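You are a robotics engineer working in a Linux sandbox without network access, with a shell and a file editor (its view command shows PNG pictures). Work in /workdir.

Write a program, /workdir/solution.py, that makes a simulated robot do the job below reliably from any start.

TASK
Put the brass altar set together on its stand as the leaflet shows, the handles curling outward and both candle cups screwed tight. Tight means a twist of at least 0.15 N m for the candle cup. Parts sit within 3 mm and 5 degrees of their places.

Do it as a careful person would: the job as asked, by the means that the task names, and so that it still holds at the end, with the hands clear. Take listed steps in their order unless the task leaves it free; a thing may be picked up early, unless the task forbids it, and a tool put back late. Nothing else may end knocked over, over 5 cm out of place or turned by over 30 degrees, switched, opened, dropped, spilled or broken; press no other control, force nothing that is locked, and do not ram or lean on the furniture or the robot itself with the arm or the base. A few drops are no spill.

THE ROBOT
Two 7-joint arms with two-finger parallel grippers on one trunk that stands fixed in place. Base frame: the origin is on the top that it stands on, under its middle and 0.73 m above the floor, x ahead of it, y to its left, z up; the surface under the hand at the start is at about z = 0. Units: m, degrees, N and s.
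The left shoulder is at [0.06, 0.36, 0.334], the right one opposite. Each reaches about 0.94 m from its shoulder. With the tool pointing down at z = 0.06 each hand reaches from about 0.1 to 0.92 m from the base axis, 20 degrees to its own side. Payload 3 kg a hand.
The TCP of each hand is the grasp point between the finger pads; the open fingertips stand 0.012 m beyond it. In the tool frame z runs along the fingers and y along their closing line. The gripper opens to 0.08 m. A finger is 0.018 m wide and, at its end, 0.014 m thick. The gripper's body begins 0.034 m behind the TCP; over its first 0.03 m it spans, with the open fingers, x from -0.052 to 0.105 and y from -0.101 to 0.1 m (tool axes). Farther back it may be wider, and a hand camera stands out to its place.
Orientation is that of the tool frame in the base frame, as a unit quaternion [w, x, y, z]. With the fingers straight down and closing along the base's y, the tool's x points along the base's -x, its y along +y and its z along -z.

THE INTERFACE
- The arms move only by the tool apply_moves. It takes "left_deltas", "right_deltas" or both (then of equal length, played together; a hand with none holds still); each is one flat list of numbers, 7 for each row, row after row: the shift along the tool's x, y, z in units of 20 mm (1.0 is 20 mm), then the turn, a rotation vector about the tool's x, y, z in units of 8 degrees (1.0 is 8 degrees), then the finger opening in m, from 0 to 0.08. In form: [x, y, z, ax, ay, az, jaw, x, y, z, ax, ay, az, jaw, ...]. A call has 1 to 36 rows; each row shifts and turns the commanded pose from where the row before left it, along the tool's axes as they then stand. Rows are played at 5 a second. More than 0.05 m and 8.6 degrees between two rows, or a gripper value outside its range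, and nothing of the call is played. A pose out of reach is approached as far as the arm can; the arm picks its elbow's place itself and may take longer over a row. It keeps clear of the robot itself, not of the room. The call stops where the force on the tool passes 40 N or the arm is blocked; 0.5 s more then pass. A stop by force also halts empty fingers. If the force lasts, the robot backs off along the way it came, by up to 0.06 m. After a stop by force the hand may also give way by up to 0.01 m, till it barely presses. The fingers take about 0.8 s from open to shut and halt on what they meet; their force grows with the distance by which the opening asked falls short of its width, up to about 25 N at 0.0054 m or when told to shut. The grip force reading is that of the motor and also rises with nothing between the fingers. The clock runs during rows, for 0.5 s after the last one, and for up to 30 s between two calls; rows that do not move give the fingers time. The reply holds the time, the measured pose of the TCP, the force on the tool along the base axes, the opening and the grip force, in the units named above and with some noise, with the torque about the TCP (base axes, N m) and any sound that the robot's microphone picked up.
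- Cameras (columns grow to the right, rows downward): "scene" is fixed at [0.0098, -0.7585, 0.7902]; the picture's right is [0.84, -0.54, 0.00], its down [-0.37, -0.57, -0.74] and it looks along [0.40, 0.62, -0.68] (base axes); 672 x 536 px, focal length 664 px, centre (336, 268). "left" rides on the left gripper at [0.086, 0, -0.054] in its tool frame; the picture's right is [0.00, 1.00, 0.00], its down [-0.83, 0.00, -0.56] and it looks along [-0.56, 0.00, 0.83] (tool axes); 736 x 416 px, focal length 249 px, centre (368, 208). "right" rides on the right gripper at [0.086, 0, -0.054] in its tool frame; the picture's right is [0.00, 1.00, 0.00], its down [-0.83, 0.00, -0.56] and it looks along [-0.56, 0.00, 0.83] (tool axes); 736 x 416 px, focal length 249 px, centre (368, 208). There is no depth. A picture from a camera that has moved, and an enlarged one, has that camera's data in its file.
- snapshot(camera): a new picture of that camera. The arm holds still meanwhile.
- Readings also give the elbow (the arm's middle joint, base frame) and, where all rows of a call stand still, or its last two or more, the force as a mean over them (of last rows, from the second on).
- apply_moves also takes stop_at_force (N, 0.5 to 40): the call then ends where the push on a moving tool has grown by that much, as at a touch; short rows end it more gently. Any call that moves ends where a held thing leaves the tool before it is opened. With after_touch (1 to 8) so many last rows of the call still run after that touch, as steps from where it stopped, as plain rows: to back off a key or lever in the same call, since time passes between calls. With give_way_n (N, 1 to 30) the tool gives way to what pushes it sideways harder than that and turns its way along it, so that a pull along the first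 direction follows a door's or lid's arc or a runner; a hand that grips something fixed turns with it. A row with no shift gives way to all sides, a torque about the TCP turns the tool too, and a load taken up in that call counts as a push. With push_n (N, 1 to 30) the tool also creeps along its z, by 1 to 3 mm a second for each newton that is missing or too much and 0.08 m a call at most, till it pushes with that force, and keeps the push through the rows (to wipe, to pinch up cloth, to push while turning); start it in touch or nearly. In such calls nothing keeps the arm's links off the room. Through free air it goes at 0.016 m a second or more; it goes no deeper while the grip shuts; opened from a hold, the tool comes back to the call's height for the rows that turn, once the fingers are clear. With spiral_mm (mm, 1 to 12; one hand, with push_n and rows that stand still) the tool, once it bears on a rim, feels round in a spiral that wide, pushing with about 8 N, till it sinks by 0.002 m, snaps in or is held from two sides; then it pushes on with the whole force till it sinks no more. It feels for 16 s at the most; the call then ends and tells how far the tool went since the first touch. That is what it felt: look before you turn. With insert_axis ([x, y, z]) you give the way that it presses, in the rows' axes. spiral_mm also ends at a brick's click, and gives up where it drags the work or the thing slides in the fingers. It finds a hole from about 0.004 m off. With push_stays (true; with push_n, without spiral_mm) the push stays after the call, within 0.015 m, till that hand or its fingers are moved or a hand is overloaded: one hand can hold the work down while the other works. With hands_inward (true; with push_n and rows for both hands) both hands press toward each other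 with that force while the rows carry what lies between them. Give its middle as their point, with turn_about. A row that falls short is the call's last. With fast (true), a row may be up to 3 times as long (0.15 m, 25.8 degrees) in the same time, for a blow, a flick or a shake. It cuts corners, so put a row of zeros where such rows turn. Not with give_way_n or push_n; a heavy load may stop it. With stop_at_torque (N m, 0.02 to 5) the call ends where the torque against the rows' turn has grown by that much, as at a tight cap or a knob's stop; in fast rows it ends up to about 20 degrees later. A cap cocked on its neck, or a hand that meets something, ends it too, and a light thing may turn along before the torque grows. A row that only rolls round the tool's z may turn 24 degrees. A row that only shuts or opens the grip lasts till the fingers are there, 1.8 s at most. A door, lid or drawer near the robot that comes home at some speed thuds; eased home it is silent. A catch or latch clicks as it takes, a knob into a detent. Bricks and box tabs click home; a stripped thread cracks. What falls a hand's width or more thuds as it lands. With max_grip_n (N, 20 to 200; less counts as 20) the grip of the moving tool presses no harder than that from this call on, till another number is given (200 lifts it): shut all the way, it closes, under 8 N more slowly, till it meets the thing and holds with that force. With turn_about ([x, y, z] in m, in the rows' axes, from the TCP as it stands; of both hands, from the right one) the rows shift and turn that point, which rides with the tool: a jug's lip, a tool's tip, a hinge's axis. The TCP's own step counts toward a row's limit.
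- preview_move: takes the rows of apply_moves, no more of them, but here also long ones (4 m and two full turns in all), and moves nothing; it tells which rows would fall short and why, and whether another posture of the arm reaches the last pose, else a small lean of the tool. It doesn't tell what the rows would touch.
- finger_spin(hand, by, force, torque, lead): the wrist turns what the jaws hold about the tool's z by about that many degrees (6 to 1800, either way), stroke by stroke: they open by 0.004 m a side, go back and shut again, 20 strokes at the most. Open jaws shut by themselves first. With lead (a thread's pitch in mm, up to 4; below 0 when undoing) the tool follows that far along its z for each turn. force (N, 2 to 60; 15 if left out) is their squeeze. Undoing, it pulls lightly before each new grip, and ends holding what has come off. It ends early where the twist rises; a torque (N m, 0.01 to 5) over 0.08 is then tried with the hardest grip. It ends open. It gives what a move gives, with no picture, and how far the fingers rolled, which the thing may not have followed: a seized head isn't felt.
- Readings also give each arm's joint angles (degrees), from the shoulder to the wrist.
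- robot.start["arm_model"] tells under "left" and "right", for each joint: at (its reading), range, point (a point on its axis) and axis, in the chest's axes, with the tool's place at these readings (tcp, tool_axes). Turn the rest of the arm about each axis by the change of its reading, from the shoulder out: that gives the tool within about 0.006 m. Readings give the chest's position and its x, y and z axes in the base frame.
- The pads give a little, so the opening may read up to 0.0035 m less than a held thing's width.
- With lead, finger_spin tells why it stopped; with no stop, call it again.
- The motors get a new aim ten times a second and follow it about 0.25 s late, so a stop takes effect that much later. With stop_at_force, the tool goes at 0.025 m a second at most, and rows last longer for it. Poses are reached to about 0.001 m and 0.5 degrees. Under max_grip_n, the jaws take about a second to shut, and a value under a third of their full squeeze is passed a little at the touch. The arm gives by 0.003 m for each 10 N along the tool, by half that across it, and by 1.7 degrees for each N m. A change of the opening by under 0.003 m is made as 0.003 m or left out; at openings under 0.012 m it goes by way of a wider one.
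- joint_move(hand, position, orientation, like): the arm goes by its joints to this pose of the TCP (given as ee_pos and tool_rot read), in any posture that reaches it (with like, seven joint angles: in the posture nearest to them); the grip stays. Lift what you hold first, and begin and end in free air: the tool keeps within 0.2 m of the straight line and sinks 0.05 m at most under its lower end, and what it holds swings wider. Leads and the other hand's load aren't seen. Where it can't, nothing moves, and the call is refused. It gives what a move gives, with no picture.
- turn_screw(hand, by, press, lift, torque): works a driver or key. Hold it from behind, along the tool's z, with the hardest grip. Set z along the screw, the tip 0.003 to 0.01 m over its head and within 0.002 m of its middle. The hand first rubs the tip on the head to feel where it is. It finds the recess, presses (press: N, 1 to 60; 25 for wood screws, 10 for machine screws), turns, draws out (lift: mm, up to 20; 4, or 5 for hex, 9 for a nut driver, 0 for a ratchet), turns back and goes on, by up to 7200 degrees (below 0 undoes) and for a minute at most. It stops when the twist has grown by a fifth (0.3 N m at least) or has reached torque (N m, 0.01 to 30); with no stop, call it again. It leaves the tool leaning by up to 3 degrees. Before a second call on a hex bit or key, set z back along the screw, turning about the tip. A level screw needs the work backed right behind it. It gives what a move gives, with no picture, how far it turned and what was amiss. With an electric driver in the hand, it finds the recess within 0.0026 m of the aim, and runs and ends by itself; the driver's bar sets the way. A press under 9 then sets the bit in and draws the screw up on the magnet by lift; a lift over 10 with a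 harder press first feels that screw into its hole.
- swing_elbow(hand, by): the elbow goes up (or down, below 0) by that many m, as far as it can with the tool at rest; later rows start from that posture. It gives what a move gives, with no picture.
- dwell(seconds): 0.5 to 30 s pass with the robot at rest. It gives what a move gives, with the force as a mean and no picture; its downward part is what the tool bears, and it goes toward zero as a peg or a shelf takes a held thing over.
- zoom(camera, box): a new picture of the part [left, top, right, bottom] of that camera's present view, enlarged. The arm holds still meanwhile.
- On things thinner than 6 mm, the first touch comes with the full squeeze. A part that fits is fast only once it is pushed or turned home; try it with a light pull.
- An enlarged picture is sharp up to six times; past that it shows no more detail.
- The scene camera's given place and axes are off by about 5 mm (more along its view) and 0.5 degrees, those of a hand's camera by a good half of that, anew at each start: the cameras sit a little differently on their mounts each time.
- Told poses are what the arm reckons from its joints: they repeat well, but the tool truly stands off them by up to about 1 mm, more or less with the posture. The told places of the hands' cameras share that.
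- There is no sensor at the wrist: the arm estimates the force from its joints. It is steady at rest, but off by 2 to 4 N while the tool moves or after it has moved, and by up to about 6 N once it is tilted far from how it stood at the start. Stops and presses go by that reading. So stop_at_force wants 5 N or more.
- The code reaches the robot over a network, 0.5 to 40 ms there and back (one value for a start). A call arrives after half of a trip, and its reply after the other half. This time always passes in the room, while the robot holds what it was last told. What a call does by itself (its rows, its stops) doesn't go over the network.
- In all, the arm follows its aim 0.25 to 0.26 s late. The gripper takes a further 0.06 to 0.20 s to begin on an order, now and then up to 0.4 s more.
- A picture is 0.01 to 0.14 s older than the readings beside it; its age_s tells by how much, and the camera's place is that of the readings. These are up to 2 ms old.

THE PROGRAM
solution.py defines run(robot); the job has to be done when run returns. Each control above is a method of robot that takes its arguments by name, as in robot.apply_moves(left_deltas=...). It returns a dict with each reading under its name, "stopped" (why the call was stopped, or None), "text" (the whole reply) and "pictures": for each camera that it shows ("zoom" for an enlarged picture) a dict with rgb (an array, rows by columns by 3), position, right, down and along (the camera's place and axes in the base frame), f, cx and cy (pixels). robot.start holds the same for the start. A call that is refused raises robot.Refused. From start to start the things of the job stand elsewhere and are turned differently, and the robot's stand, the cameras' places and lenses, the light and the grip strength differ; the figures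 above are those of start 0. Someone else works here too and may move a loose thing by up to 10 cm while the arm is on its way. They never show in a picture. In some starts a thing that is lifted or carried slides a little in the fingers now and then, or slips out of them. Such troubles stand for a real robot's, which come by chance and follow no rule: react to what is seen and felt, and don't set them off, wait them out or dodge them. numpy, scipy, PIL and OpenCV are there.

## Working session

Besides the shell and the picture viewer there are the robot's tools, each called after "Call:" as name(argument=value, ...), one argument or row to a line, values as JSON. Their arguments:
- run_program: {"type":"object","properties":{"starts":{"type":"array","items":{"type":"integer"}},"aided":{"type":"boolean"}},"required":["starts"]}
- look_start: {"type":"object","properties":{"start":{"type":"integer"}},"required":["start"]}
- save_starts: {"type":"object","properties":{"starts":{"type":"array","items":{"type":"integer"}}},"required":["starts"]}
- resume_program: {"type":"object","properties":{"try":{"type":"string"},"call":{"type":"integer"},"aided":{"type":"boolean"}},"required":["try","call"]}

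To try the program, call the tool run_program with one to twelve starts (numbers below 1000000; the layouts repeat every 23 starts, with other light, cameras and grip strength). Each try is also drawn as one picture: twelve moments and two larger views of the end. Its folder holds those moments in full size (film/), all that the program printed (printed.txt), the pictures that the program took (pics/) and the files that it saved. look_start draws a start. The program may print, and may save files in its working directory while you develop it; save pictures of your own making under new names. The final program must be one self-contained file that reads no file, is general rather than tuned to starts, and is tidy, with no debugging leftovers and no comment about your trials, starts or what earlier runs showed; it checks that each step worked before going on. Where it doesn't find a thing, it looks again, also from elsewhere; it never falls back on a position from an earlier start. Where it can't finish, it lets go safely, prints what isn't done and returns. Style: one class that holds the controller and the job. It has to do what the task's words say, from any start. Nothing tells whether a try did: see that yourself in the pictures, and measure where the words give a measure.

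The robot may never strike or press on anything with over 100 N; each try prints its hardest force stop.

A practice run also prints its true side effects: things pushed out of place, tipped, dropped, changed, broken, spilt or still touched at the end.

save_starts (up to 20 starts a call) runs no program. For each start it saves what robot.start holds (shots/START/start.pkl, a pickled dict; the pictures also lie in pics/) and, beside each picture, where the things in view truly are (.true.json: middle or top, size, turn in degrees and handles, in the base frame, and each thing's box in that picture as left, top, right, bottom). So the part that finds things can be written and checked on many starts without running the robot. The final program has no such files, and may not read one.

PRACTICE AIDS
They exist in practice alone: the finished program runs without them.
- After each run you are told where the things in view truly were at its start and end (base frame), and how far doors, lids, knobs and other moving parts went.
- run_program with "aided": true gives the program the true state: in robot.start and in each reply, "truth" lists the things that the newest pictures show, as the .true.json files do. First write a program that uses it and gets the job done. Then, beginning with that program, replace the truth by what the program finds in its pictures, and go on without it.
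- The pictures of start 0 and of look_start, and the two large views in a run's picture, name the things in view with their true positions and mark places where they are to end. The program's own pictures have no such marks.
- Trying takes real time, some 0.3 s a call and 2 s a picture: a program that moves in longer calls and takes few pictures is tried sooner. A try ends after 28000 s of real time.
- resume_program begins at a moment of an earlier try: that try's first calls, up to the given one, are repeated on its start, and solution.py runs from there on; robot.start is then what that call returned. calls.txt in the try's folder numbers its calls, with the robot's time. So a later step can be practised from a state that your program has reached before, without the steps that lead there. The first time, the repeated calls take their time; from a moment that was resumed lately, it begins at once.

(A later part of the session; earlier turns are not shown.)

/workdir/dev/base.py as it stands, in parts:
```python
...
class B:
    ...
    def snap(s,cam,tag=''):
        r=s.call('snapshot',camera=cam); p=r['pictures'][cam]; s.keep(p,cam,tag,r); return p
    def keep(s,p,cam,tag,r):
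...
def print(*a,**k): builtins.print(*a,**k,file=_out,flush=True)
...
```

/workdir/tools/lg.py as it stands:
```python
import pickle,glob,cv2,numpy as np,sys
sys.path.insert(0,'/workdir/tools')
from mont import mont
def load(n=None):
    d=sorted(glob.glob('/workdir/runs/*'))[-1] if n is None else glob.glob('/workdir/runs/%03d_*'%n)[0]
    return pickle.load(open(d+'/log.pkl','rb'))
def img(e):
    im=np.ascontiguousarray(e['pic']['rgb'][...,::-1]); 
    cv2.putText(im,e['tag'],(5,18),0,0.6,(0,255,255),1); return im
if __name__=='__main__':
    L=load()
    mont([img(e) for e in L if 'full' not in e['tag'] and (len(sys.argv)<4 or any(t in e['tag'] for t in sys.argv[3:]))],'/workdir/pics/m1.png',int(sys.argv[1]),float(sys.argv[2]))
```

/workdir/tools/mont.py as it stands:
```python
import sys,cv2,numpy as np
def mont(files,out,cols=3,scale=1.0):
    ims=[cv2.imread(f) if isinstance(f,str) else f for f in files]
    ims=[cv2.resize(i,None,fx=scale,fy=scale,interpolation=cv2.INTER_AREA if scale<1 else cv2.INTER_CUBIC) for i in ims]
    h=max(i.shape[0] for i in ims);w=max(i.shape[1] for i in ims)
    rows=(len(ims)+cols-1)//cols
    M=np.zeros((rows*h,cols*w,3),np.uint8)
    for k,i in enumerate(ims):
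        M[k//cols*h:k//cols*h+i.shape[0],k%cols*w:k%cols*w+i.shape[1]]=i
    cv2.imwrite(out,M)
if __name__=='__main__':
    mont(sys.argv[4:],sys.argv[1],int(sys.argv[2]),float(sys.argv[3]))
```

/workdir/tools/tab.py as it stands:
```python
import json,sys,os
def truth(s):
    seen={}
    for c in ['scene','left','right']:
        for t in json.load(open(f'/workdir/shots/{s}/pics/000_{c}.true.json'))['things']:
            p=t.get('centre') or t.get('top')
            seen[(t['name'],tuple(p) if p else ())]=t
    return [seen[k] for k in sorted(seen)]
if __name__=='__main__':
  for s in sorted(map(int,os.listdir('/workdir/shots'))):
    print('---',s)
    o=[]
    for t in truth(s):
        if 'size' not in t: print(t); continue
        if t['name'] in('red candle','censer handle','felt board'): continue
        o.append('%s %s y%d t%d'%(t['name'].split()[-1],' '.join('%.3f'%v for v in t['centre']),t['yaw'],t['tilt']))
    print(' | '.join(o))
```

View /workdir/pics/m1.png

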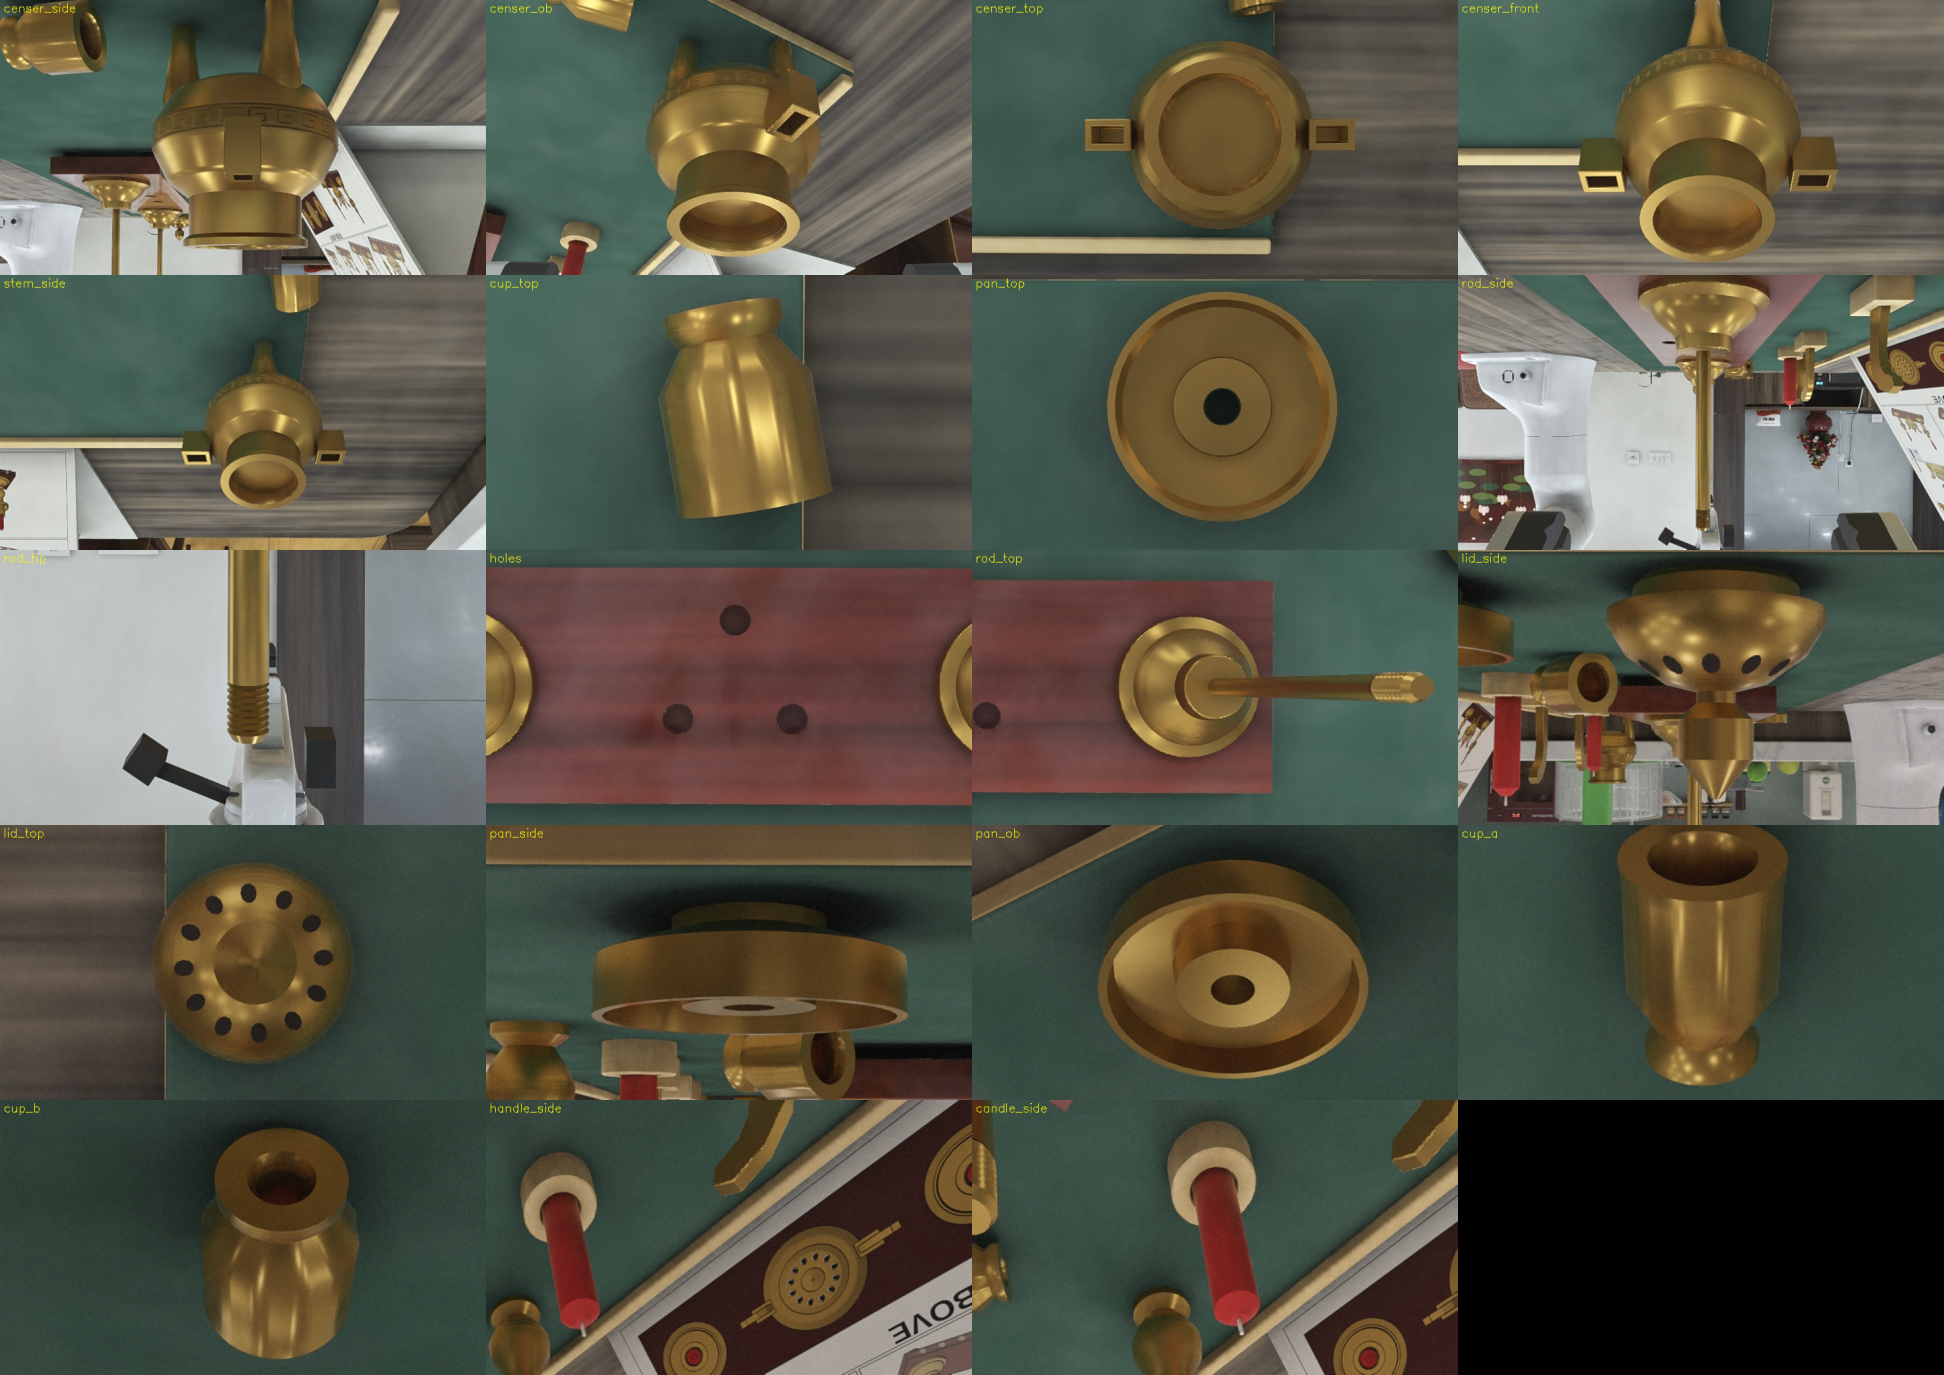

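View /workdir/runs/005_start2/film.png

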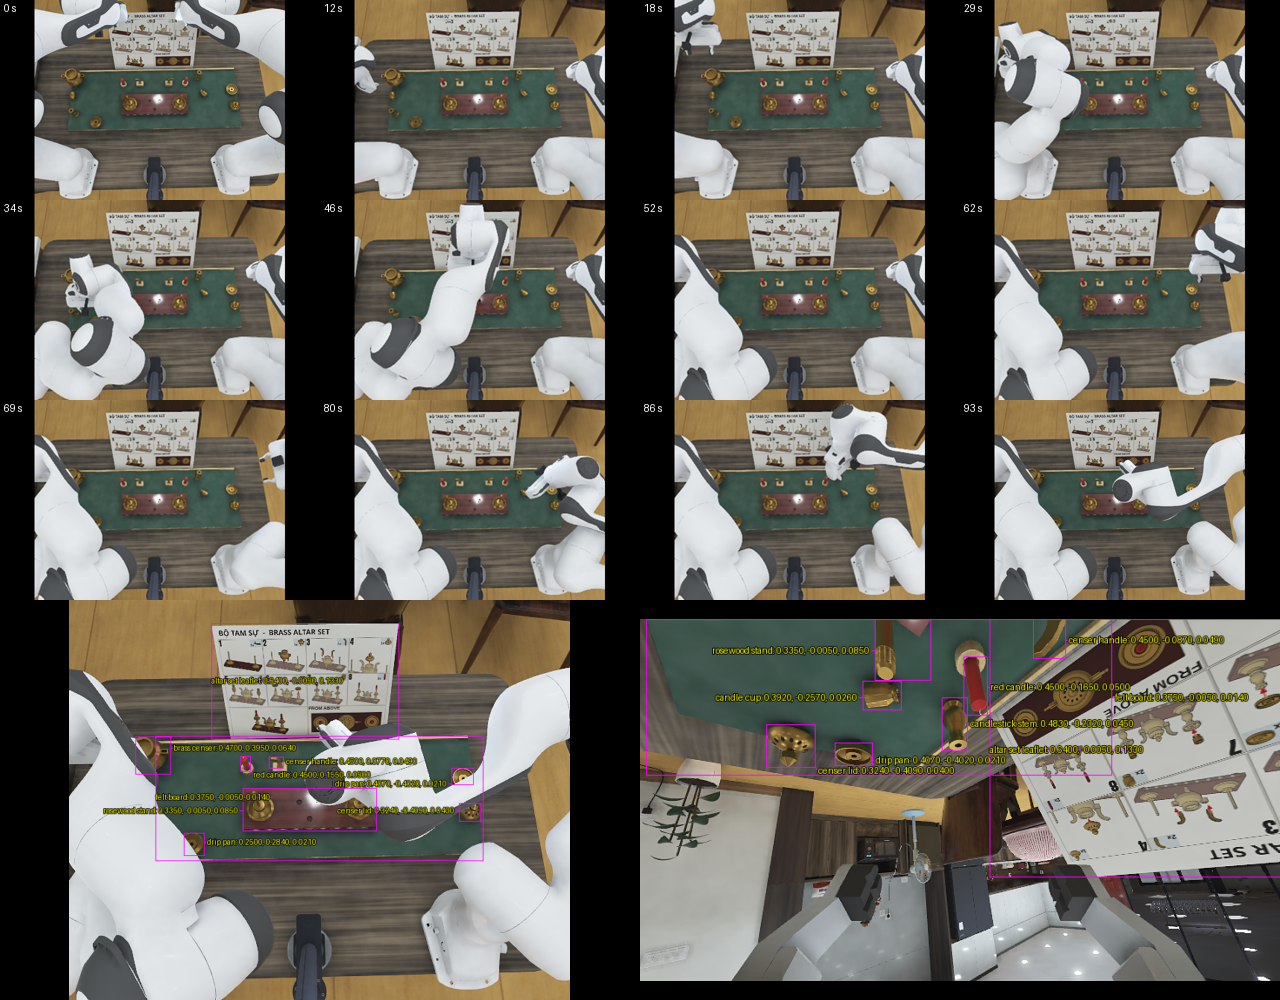

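```bash
cd /workdir; cat > tools/ortho.py <<'E'
import numpy as np,cv2,pickle,sys
sys.path.insert(0,'/workdir/tools')
from mont import mont
def proj(c,P):
    d=P-c['position']; z=d@c['along']
    return np.stack([c['cx']+c['f']*(d@c['right'])/z,c['cy']+c['f']*(d@c['down'])/z],-1),z
def warp(c,O,U,V,w,h):
    "pixel (i,j) -> O+i*U+j*V"
    i,j=np.meshgrid(np.arange(w),np.arange(h))
    P=np.asarray(O)+i[...,None]*np.asarray(U)+j[...,None]*np.asarray(V)
    uv,z=proj(c,P); uv[z<=0]=-10
    return cv2.remap(np.ascontiguousarray(c['rgb'][...,::-1]),(uv[...,0]-.5).astype('f4'),(uv[...,1]-.5).astype('f4'),cv2.INTER_LINEAR)
E
python3 - <<'E'
import sys; sys.path.insert(0,'/workdir/tools')
from ortho import *
from tab import truth
ims=[]
for s in [2,8,3,12,19,21,5,15]:
    d=pickle.load(open(f'/workdir/shots/{s}/start.pkl','rb'))
    st=[t for t in truth(s) if t['name']=='rosewood stand'][0]['centre']
    k=0.0035
    O=[st[0]+0.55,st[1]+0.85,0]
    ims2=[warp(d['pictures'][c],O,[0,-k,0],[-k,0,0],460,270) for c in('scene','left')]
    im=ims2[0].copy(); m=(im.sum(2)==0); im[m]=ims2[1][m]
    for y in np.arange(-0.7,0.81,0.1): cv2.line(im,(int((0.85-y)/k),0),(int((0.85-y)/k),270),(255,255,0) if abs(y)>0.01 else (0,0,255),1) if abs(abs(y)-0.5)<.01 or abs(abs(y)-0.6)<.01 or abs(y)<.01 else 0
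    for x in (0,0.4): cv2.line(im,(0,int((0.55-x)/k)),(460,int((0.55-x)/k)),(255,255,0),1)
    cv2.putText(im,str(s),(5,20),0,.7,(0,0,255),2); ims.append(im)
mont(ims,'/workdir/pics/m1.png',4,1)
E
```

```text
(no output)
```

View /workdir/pics/m1.png

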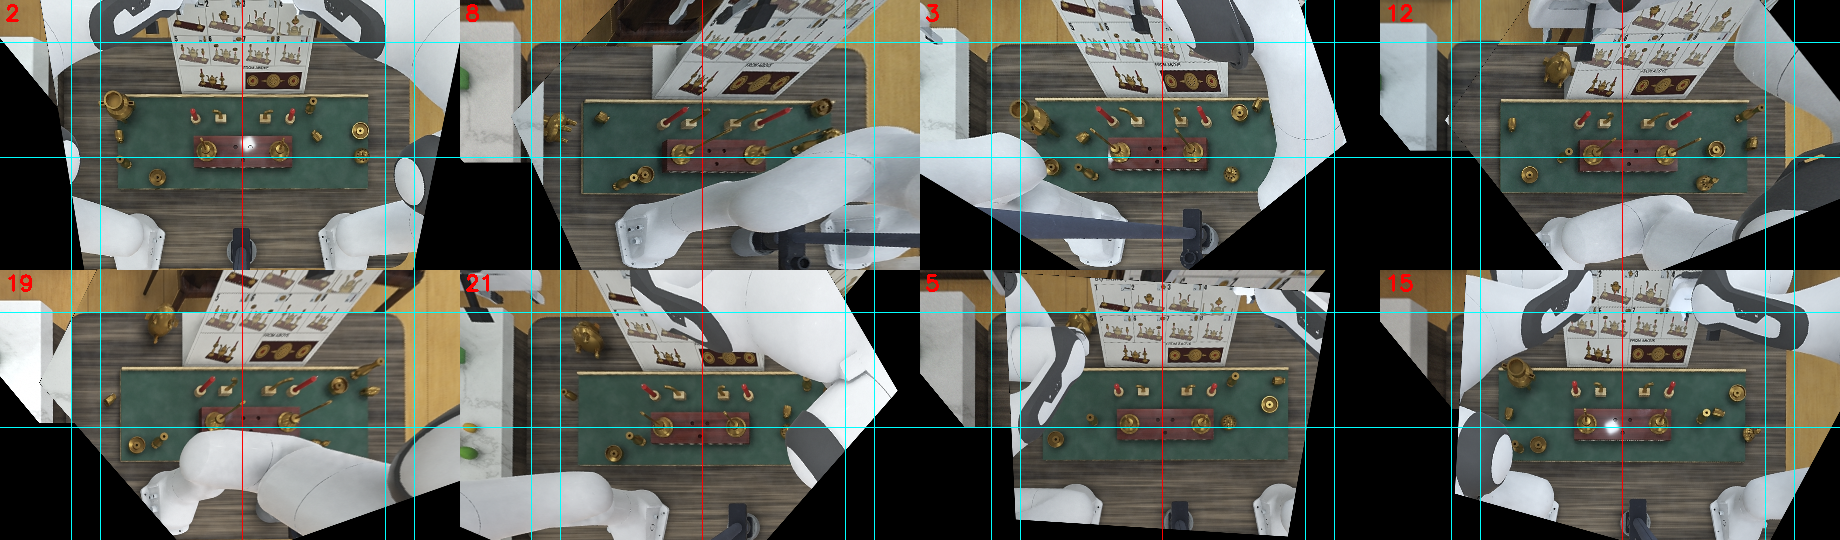

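```bash
cd /workdir; python3 tools/mont.py pics/m1.png 3 0.85 shots/8/pics/000_scene.png shots/3/pics/000_scene.png shots/21/pics/000_scene.png shots/8/pics/000_left.png shots/3/pics/000_left.png shots/21/pics/000_left.png; python3 - <<'E'
import sys; sys.path.insert(0,'/workdir/tools')
from tab import truth
for s in range(26):
    for t in truth(s):
        if not any(k in t['name'] for k in('cand','cens','pan','rose','felt','leaf')): print(s,t)
E
```

```text
3 {'name': 'herb spinner crank', 'centre': [0.453, 0.885, 0.248], 'handles': [[0.445, 0.885, 0.26]], 'moves': 'turns', 'axis': [0.0, 0.0, 1.0], 'pivot': [0.49, 0.885, 0.23], 'now': -0.0, 'shut_open': [0.0, 360.0]}
8 {'name': 'herb spinner crank', 'centre': [0.453, 0.885, 0.248], 'handles': [[0.445, 0.885, 0.26]], 'moves': 'turns', 'axis': [0.0, 0.0, 1.0], 'pivot': [0.49, 0.885, 0.23], 'now': -0.0, 'shut_open': [0.0, 360.0]}
```

View /workdir/pics/m1.png

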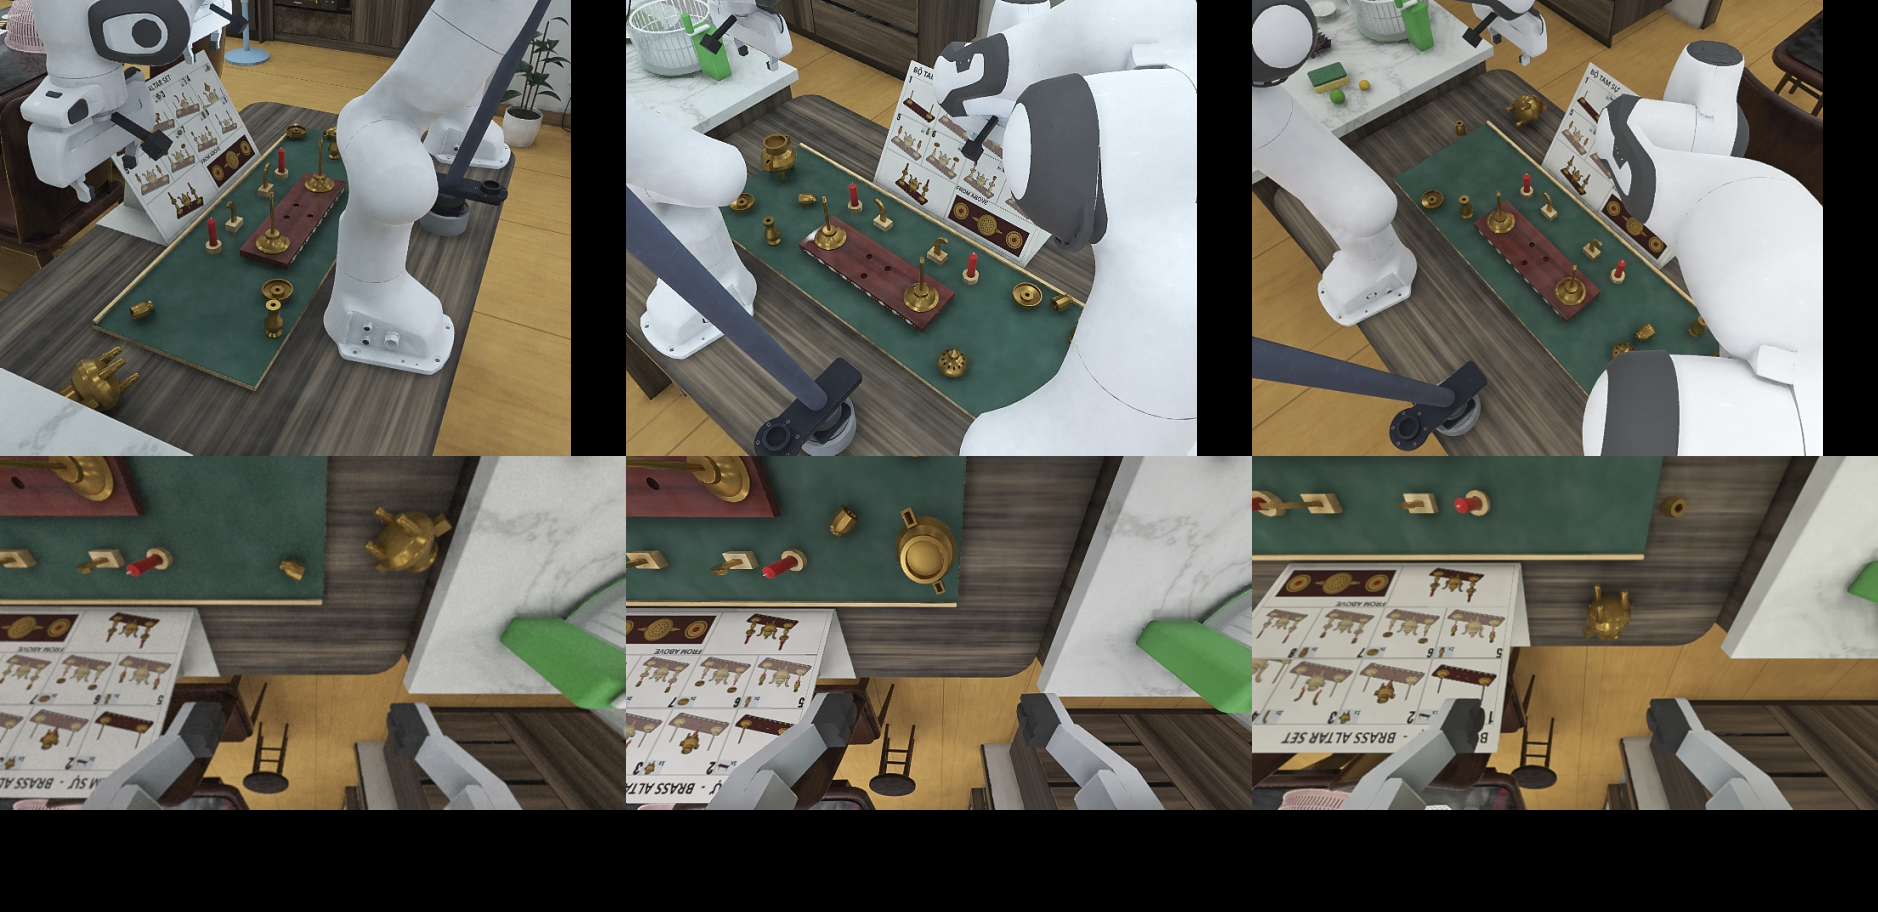

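```bash
cd /workdir; cat >> tools/ortho.py <<'E'
def ray(c,u,v):
    d=c['along']+c['right']*(u-c['cx'])/c['f']+c['down']*(v-c['cy'])/c['f']; return d/np.linalg.norm(d)
def tri(L):
    A=sum(np.eye(3)-np.outer(d,d) for o,d in L); b=sum((np.eye(3)-np.outer(d,d))@o for o,d in L)
    p=np.linalg.solve(A,b); return p,[np.linalg.norm(np.cross(p-o,d)) for o,d in L]
def grid(c,O,U,V,ur,vr,k=0.0001,flip=True):
    "picture on plane through O; u right in mm range ur, v up in mm range vr"
    w=int((ur[1]-ur[0])*1e-3/k); h=int((vr[1]-vr[0])*1e-3/k)
    U=np.array(U,float);V=np.array(V,float)
    im=warp(c,np.array(O)+U*ur[0]*1e-3+V*vr[1]*1e-3,U*k,-V*k,w,h)
    ov=im.copy()
    for u in range(int(np.ceil(ur[0]/5))*5,ur[1],5):
        x=int(round((u-ur[0])*1e-3/k)); cv2.line(ov,(x,0),(x,h),(255,255,255),1)
        if u%10==0: cv2.putText(im,str(u),(x+2,12),0,.4,(0,255,255),1);cv2.putText(ov,str(u),(x+2,12),0,.4,(0,255,255),1)
    for v in range(int(np.ceil(vr[0]/5))*5,vr[1],5):
        y=int(round((vr[1]-v)*1e-3/k)); cv2.line(ov,(0,y),(w,y),(255,255,255),1)
        if v%10==0: cv2.putText(im,str(v),(2,y-2),0,.4,(0,255,255),1);cv2.putText(ov,str(v),(2,y-2),0,.4,(0,255,255),1)
    return cv2.addWeighted(im,.75,ov,.25,0)
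E
python3 - <<'E'
import sys; sys.path.insert(0,'/workdir/tools')
from ortho import *
from tab import truth
def P(s,c): 
    d=pickle.load(open(f'/workdir/shots/{s}/start.pkl','rb'))['pictures'][c]
    st=np.array([t for t in truth(s) if t['name']=='rosewood stand'][0]['centre'])*[1,1,0]
    d['position']=d['position']-st; return d
L=[]
for s,c,u,v in [(3,'scene',202,85),(3,'left',482,279),(21,'left',562,236),(21,'scene',285,53),(8,'left',482,276)]:
    c=P(s,c); L.append((c['position'],ray(c,u,v)))
print(tri(L))
L=[]
for s,c,u,v in [(3,'left',610,212),(21,'left',703,142),(8,'left',600,212)]:
    c=P(s,c); L.append((c['position'],ray(c,u,v)))
print(tri(L))
d=pickle.load(open(f'/workdir/shots/0/start.pkl','rb'))['arm_model']
for s in (1,2,3):
    d=pickle.load(open(f'/workdir/shots/{s}/start.pkl','rb'));print(d['arm_model']['left']['point'][0],d['arm_model']['right']['point'][0],d['chest position'],d['left_ee_pos'],d['right_ee_pos'],d['left_joint angles'])
E
```

```text
(array([0.3503772 , 0.59253509, 0.09467465]), [np.float64(0.006228337884092875), np.float64(0.009332889789781456), np.float64(0.0062412465024922256), np.float64(0.0034297683069829605), np.float64(0.006789735403217676)])
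(array([0.21016396, 0.71679873, 0.09672217]), [np.float64(0.0008339302968078482), np.float64(0.00802941715898925), np.float64(0.00833960088506542)])
[0.06, 0.36, 0.0] [0.06, -0.36, 0.0] [-0.0, -0.0, 0.3339] [0.5083, 0.3516, 0.3716] [0.5527, -0.0877, 0.2998] [1.3, -18.9, -0.2, 132.9, -0.1, 65.9, 1.1]
[0.06, 0.36, 0.0] [0.06, -0.36, 0.0] [-0.0, -0.0, 0.3341] [0.5969, 0.1942, 0.3134] [0.5768, -0.1919, 0.3422] [12.7, 3.5, 4.6, 117.1, -0.3, 59.5, 17.4]
[0.06, 0.36, 0.0] [0.06, -0.36, 0.0] [0.0001, -0.0001, 0.334] [0.3883, 0.5377, 0.3156] [0.4854, 0.009, 0.2702] [-28.2, -30.0, -0.3, 150.9, -0.1, 59.1, -28.2]
```

```bash
cd /workdir
python3 - <<'E'
import sys; sys.path.insert(0,'/workdir/tools')
from ortho import *
from lg import load
L={e['tag']:e for e in load(5)}
for t in ['censer_side','rod_side','lid_side','pan_side','cup_top']:
    c=L[t]['pic']; print(t,c['position'],c['along'])
ims=[grid(L['rod_side']['pic'],[0.335,0.12,0],[-1,0,0],[0,0,1],(-45,45),(25,165),k=0.00016),
grid(L['rod_tip']['pic'],[0.335,0.12,0],[-1,0,0],[0,0,1],(-12,12),(130,165),k=0.00004),
grid(L['lid_side']['pic'],[0.324,-0.409,0.012],[1,0,0],[0,0,1],(-35,35),(-8,62),k=0.00008)]
h=max(i.shape[0] for i in ims)
cv2.imwrite('/workdir/pics/m1.png',np.hstack([np.pad(i,((0,h-i.shape[0]),(0,0),(0,0))) for i in ims]))
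E
```

```text
censer_side [0.4714 0.6162 0.1244] [-0.0033 -0.997  -0.0767]
rod_side [0.3336 0.3005 0.0946] [-0.0086 -1.      0.0054]
lid_side [ 0.3247 -0.58    0.0525] [ 0.0022  0.9977 -0.0684]
pan_side [ 0.4079 -0.571   0.0505] [ 0.0036  0.9849 -0.1731]
cup_top [0.3852 0.4131 0.1974] [ 0.0143 -0.0098 -0.9998]
```

View /workdir/pics/m1.png

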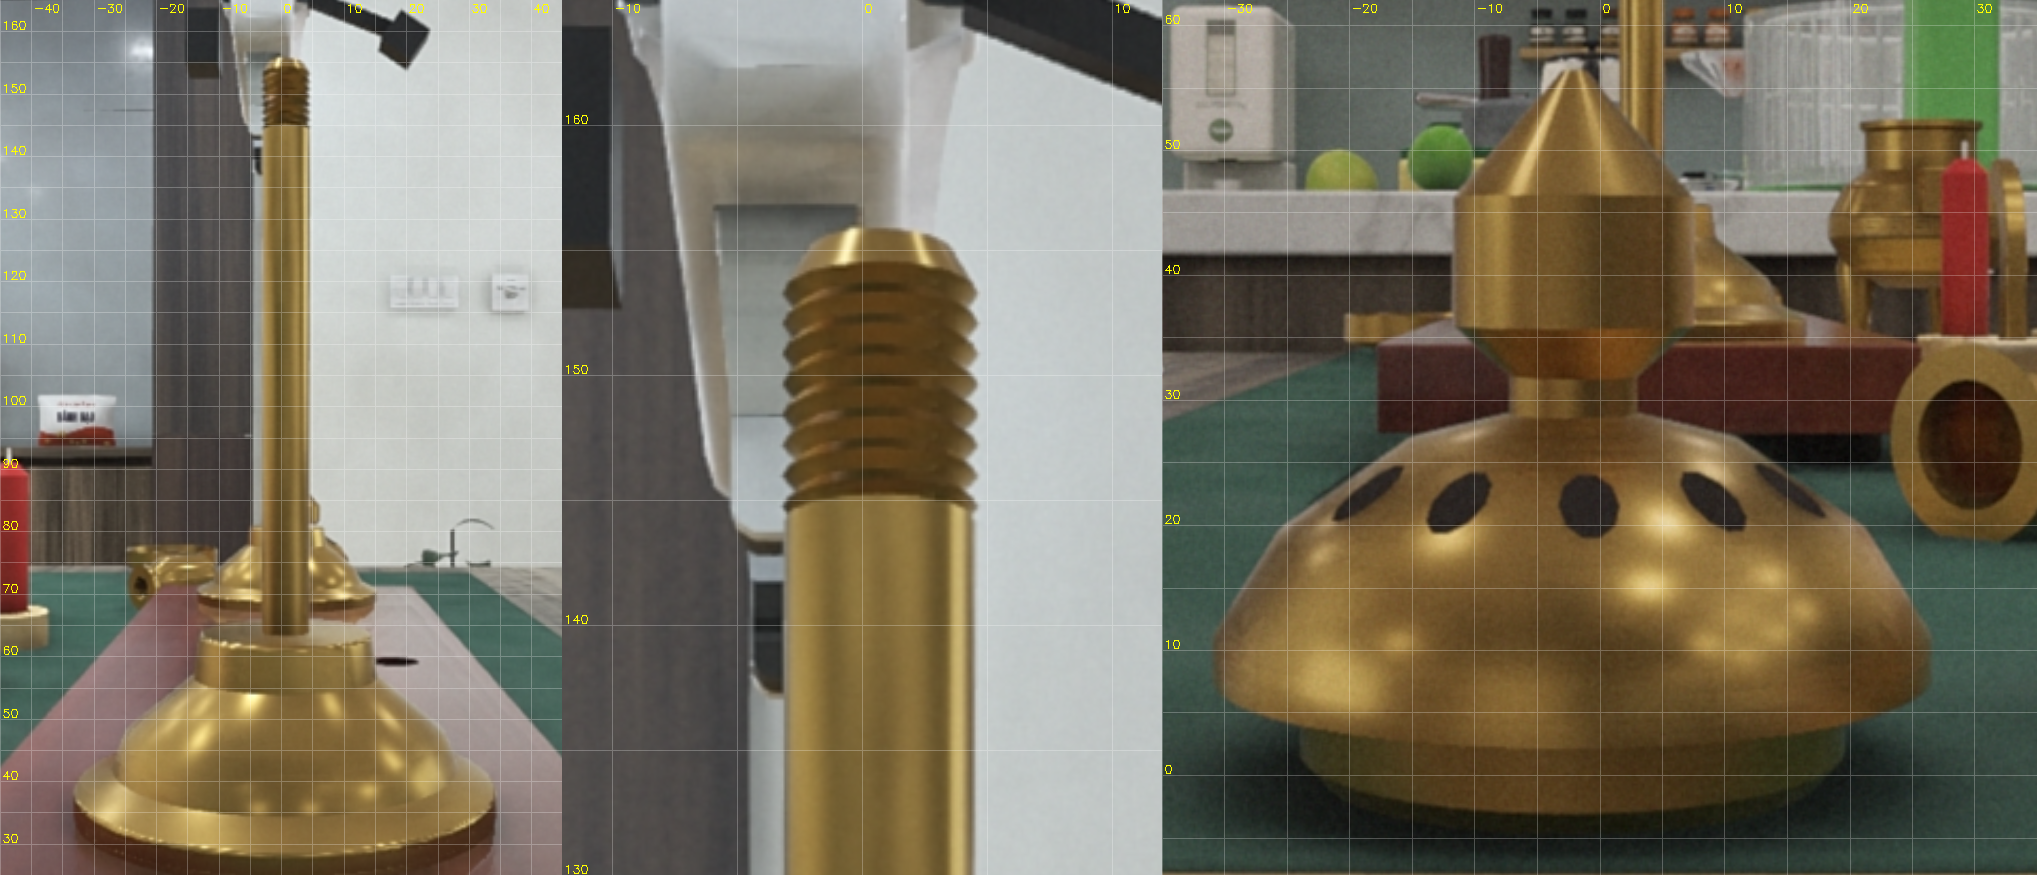

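```bash
cd /workdir; python3 - <<'E'
import sys; sys.path.insert(0,'/workdir/tools')
from ortho import *
from tab import truth
import os
ims=[]
for s in sorted(map(int,os.listdir('shots'))):
    d=pickle.load(open(f'/workdir/shots/{s}/start.pkl','rb'))
    o=[]
    for c in('left','right'):
        im=d['pictures'][c]['rgb'].astype('f4'); b=cv2.GaussianBlur(im,(0,0),1.5)
        felt=(b[...,1]>1.25*b[...,0])&(b[...,1]<1.6*b[...,2])&(b[...,1]>15)
        f=np.median(im[felt],0) if felt.any() else np.zeros(3)
        fin=np.median(im[385:405,140:170].reshape(-1,3),0)
        n=np.median(np.abs(im-b)[felt])*1.48 if felt.any() else 0
        o.append('felt %s G/B %.2f R/G %.2f fing %s n%.1f'%(f.astype(int),f[1]/f[2],f[0]/f[1],fin.astype(int),n))
        if s in(0,1,8,9,19,21) and c=='left':
            b=cv2.GaussianBlur(im,(0,0),.6)+2
            y=np.log(b[...,1]/b[...,2])-np.log(f[1]/f[2])
            ims.append(d['pictures'][c]['rgb'][:280,:,::-1]); ims.append(cv2.applyColorMap(np.clip((y+.2)*255,0,255).astype('u1'),cv2.COLORMAP_JET)[:280])
    print(s,' | '.join(o))
mont(ims,'/workdir/pics/m1.png',2,1)
E
```

```text
0 felt [ 71 101  94] G/B 1.07 R/G 0.70 fing [196 206 222] n0.8 | felt [64 90 82] G/B 1.10 R/G 0.71 fing [226 237 253] n1.1
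1 felt [56 78 70] G/B 1.11 R/G 0.72 fing [158 164 172] n1.4 | felt [58 81 73] G/B 1.11 R/G 0.72 fing [224 234 241] n1.6
2 felt [65 91 82] G/B 1.11 R/G 0.71 fing [182 194 204] n1.0 | felt [52 69 60] G/B 1.15 R/G 0.75 fing [200 201 207] n2.1
3 felt [56 75 67] G/B 1.12 R/G 0.75 fing [153 154 158] n1.0 | felt [67 95 87] G/B 1.09 R/G 0.71 fing [255 255 255] n0.9
4 felt [54 77 68] G/B 1.13 R/G 0.70 fing [161 176 185] n1.0 | felt [62 86 75] G/B 1.15 R/G 0.72 fing [223 235 240] n1.5
5 felt [49 68 60] G/B 1.13 R/G 0.72 fing [132 134 139] n2.1 | felt [64 83 72] G/B 1.15 R/G 0.77 fing [248 245 253] n0.6
6 felt [62 88 77] G/B 1.14 R/G 0.70 fing [156 166 172] n2.0 | felt [69 99 90] G/B 1.10 R/G 0.70 fing [230 249 255] n1.3
7 felt [66 93 84] G/B 1.11 R/G 0.71 fing [159 167 172] n1.8 | felt [0 0 0] G/B nan R/G nan fing [196 206 215] n0.0
8 felt [54 73 65] G/B 1.12 R/G 0.74 fing [136 138 139] n2.3 | felt [65 92 84] G/B 1.10 R/G 0.71 fing [213 234 253] n0.9
9 felt [0 0 0] G/B nan R/G nan fing [173 179 188] n0.0 | felt [67 91 79] G/B 1.15 R/G 0.74 fing [201 209 215] n1.2
10 felt [51 72 65] G/B 1.11 R/G 0.71 fing [90 96 97] n1.7 | felt [ 76 101  89] G/B 1.13 R/G 0.75 fing [246 250 255] n1.2
11 felt [54 75 65] G/B 1.15 R/G 0.72 fing [164 169 170] n2.1 | felt [67 94 83] G/B 1.13 R/G 0.71 fing [245 255 255] n1.0
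12 felt [51 76 71] G/B 1.07 R/G 0.67 fing [145 159 171] n0.9 | felt [66 92 83] G/B 1.11 R/G 0.72 fing [254 255 255] n1.2
13 felt [68 93 82] G/B 1.13 R/G 0.73 fing [182 190 197] n1.9 | felt [55 77 69] G/B 1.12 R/G 0.71 fing [219 226 233] n1.0
14 felt [60 83 75] G/B 1.11 R/G 0.72 fing [160 167 175] n0.7 | felt [56 78 70] G/B 1.11 R/G 0.72 fing [187 201 214] n0.7
15 felt [48 64 56] G/B 1.14 R/G 0.75 fing [124 124 127] n1.7 | felt [46 63 54] G/B 1.17 R/G 0.73 fing [172 177 182] n1.4
16 felt [65 91 80] G/B 1.14 R/G 0.71 fing [115 121 117] n1.3 | felt [58 84 75] G/B 1.12 R/G 0.69 fing [220 230 231] n0.8
17 felt [53 76 68] G/B 1.12 R/G 0.70 fing [154 162 169] n0.8 | felt [61 94 87] G/B 1.08 R/G 0.65 fing [207 233 252] n0.8
18 felt [46 66 58] G/B 1.14 R/G 0.70 fing [127 134 138] n1.1 | felt [142 179 198] G/B 0.90 R/G 0.79 fing [207 222 230] n1.6
19 felt [ 76 103  94] G/B 1.10 R/G 0.74 fing [199 204 214] n1.1 | felt [63 86 76] G/B 1.13 R/G 0.73 fing [255 255 255] n2.3
20 felt [71 96 88] G/B 1.09 R/G 0.74 fing [192 198 208] n0.8 | felt [60 84 75] G/B 1.12 R/G 0.71 fing [255 255 255] n2.0
21 felt [59 80 67] G/B 1.19 R/G 0.74 fing [170 172 170] n0.7 | felt [56 76 67] G/B 1.13 R/G 0.74 fing [209 215 223] n1.0
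22 felt [63 85 74] G/B 1.15 R/G 0.74 fing [178 182 186] n0.8 | felt [64 89 78] G/B 1.14 R/G 0.72 fing [203 210 219] n1.2
23 felt [53 75 69] G/B 1.09 R/G 0.71 fing [166 176 186] n1.1 | felt [71 96 86] G/B 1.12 R/G 0.74 fing [255 255 255] n1.8
24 felt [61 88 80] G/B 1.10 R/G 0.69 fing [155 165 172] n0.9 | felt [64 92 82] G/B 1.12 R/G 0.70 fing [225 239 251] n0.8
25 felt [55 81 76] G/B 1.07 R/G 0.68 fing [157 175 193] n1.3 | felt [61 85 78] G/B 1.09 R/G 0.72 fing [190 206 223] n0.7
46 felt [0 0 0] G/B nan R/G nan fing [168 174 181] n0.0 | felt [62 84 73] G/B 1.15 R/G 0.74 fing [205 211 215] n1.6
47 felt [61 81 69] G/B 1.17 R/G 0.75 fing [150 148 148] n1.9 | felt [66 88 76] G/B 1.16 R/G 0.75 fing [255 255 255] n1.5<stdin>:15: RuntimeWarning: invalid value encountered in scalar divide
<stdin>:18: RuntimeWarning: invalid value encountered in scalar divide
<stdin>:19: RuntimeWarning: invalid value encountered in cast
```

View /workdir/pics/m1.png

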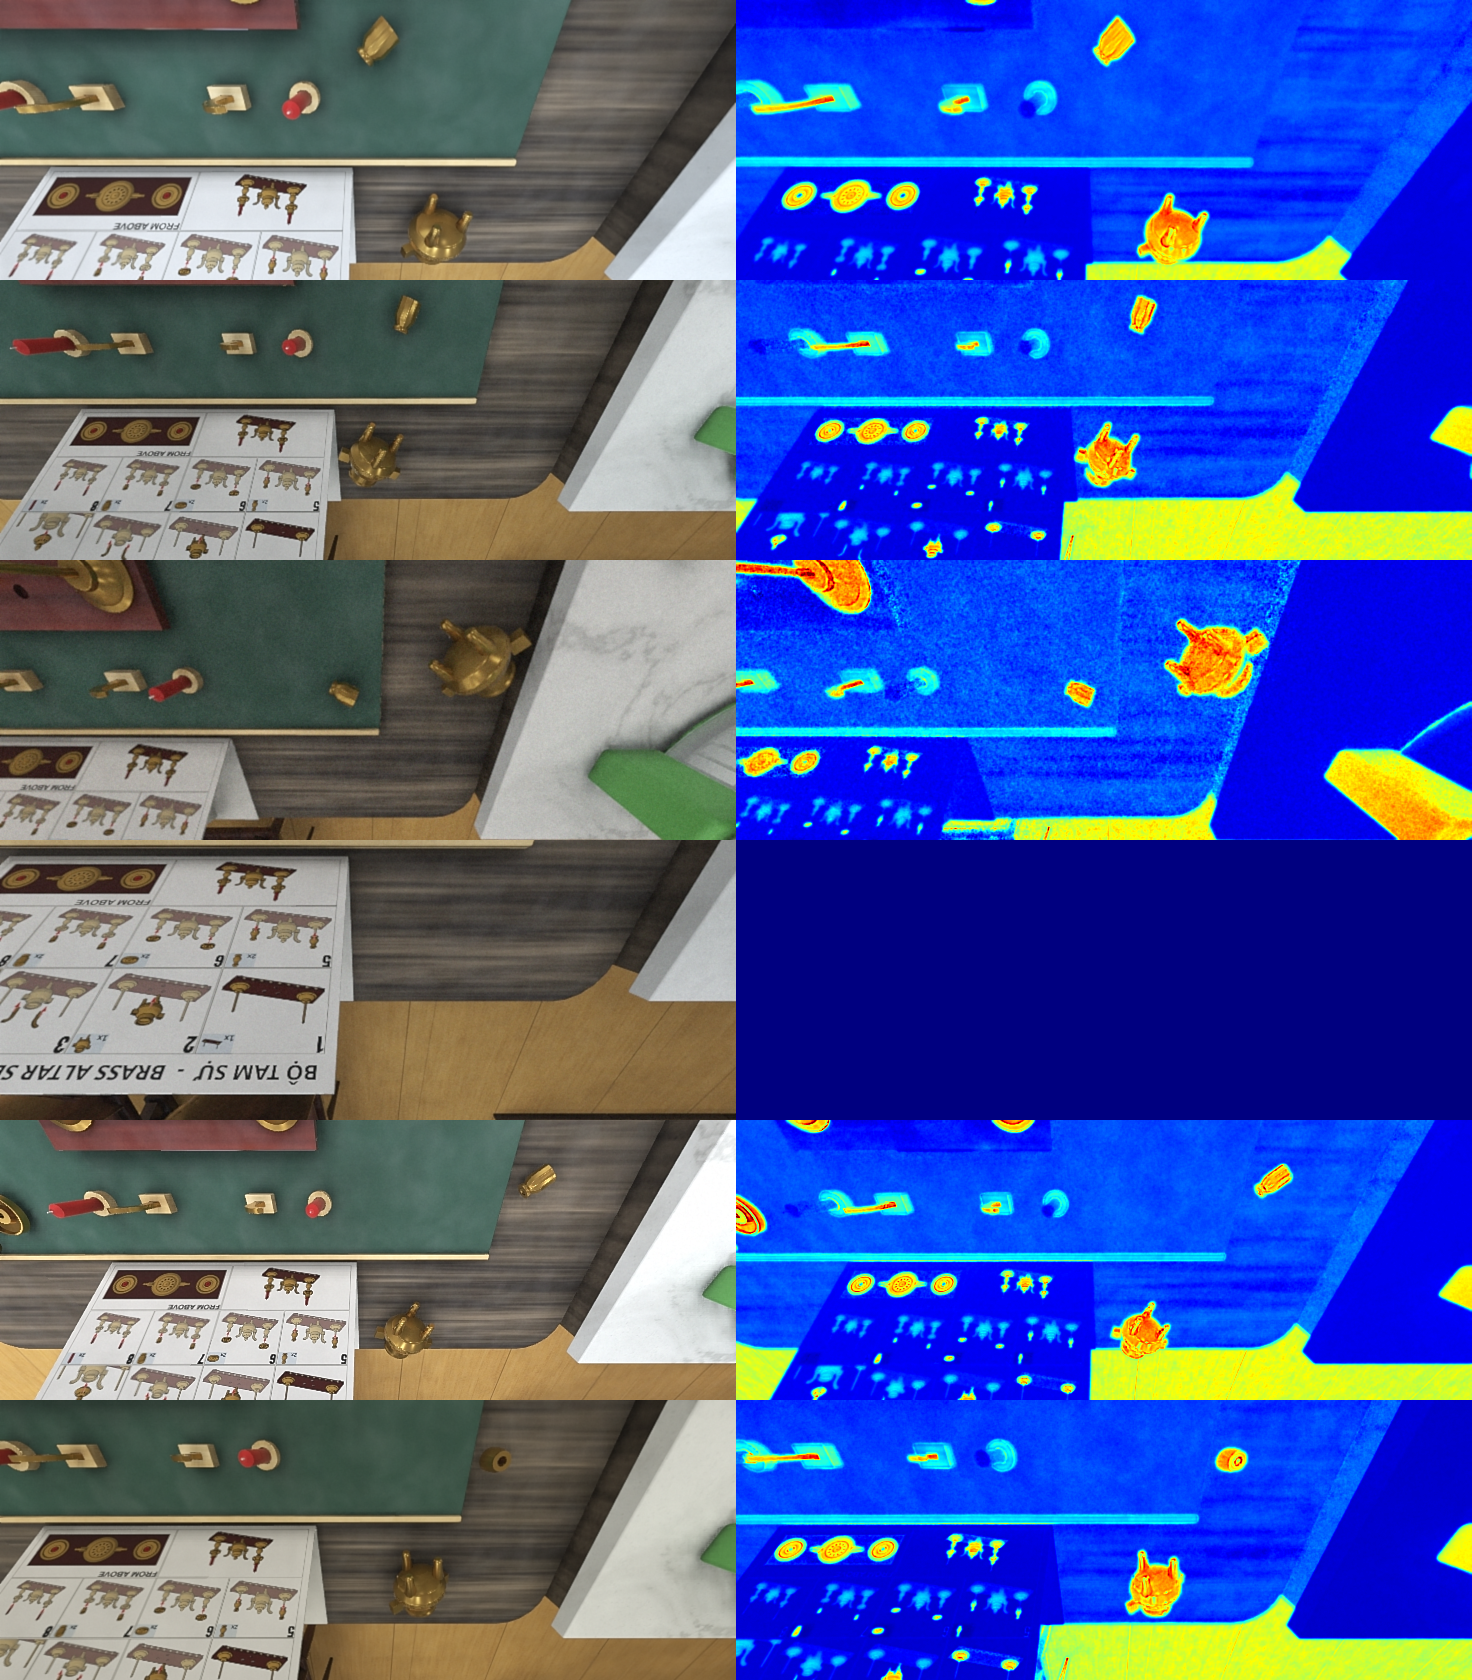

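```bash
cd /workdir; python3 - <<'E'
import sys; sys.path.insert(0,'/workdir/tools')
from ortho import *
from lg import load
L=load(4)
def hs(ims,f='/workdir/pics/m1.png'):
    h=max(i.shape[0] for i in ims)
    cv2.imwrite(f,np.hstack([np.pad(i,((0,h-i.shape[0]),(0,0),(0,0))) for i in ims]))
p,R=L[0]['pose']['left']
a=grid(L[0]['pic'],p,R[:,0],-R[:,2],(-70,120),(-25,150),k=0.00025)
p,R=L[2]['pose']['left']
b=grid(L[2]['pic'],p,R[:,1],-R[:,2],(-120,120),(-25,150),k=0.00025)
hs([a,b])
E
```

```text
(no output)
```

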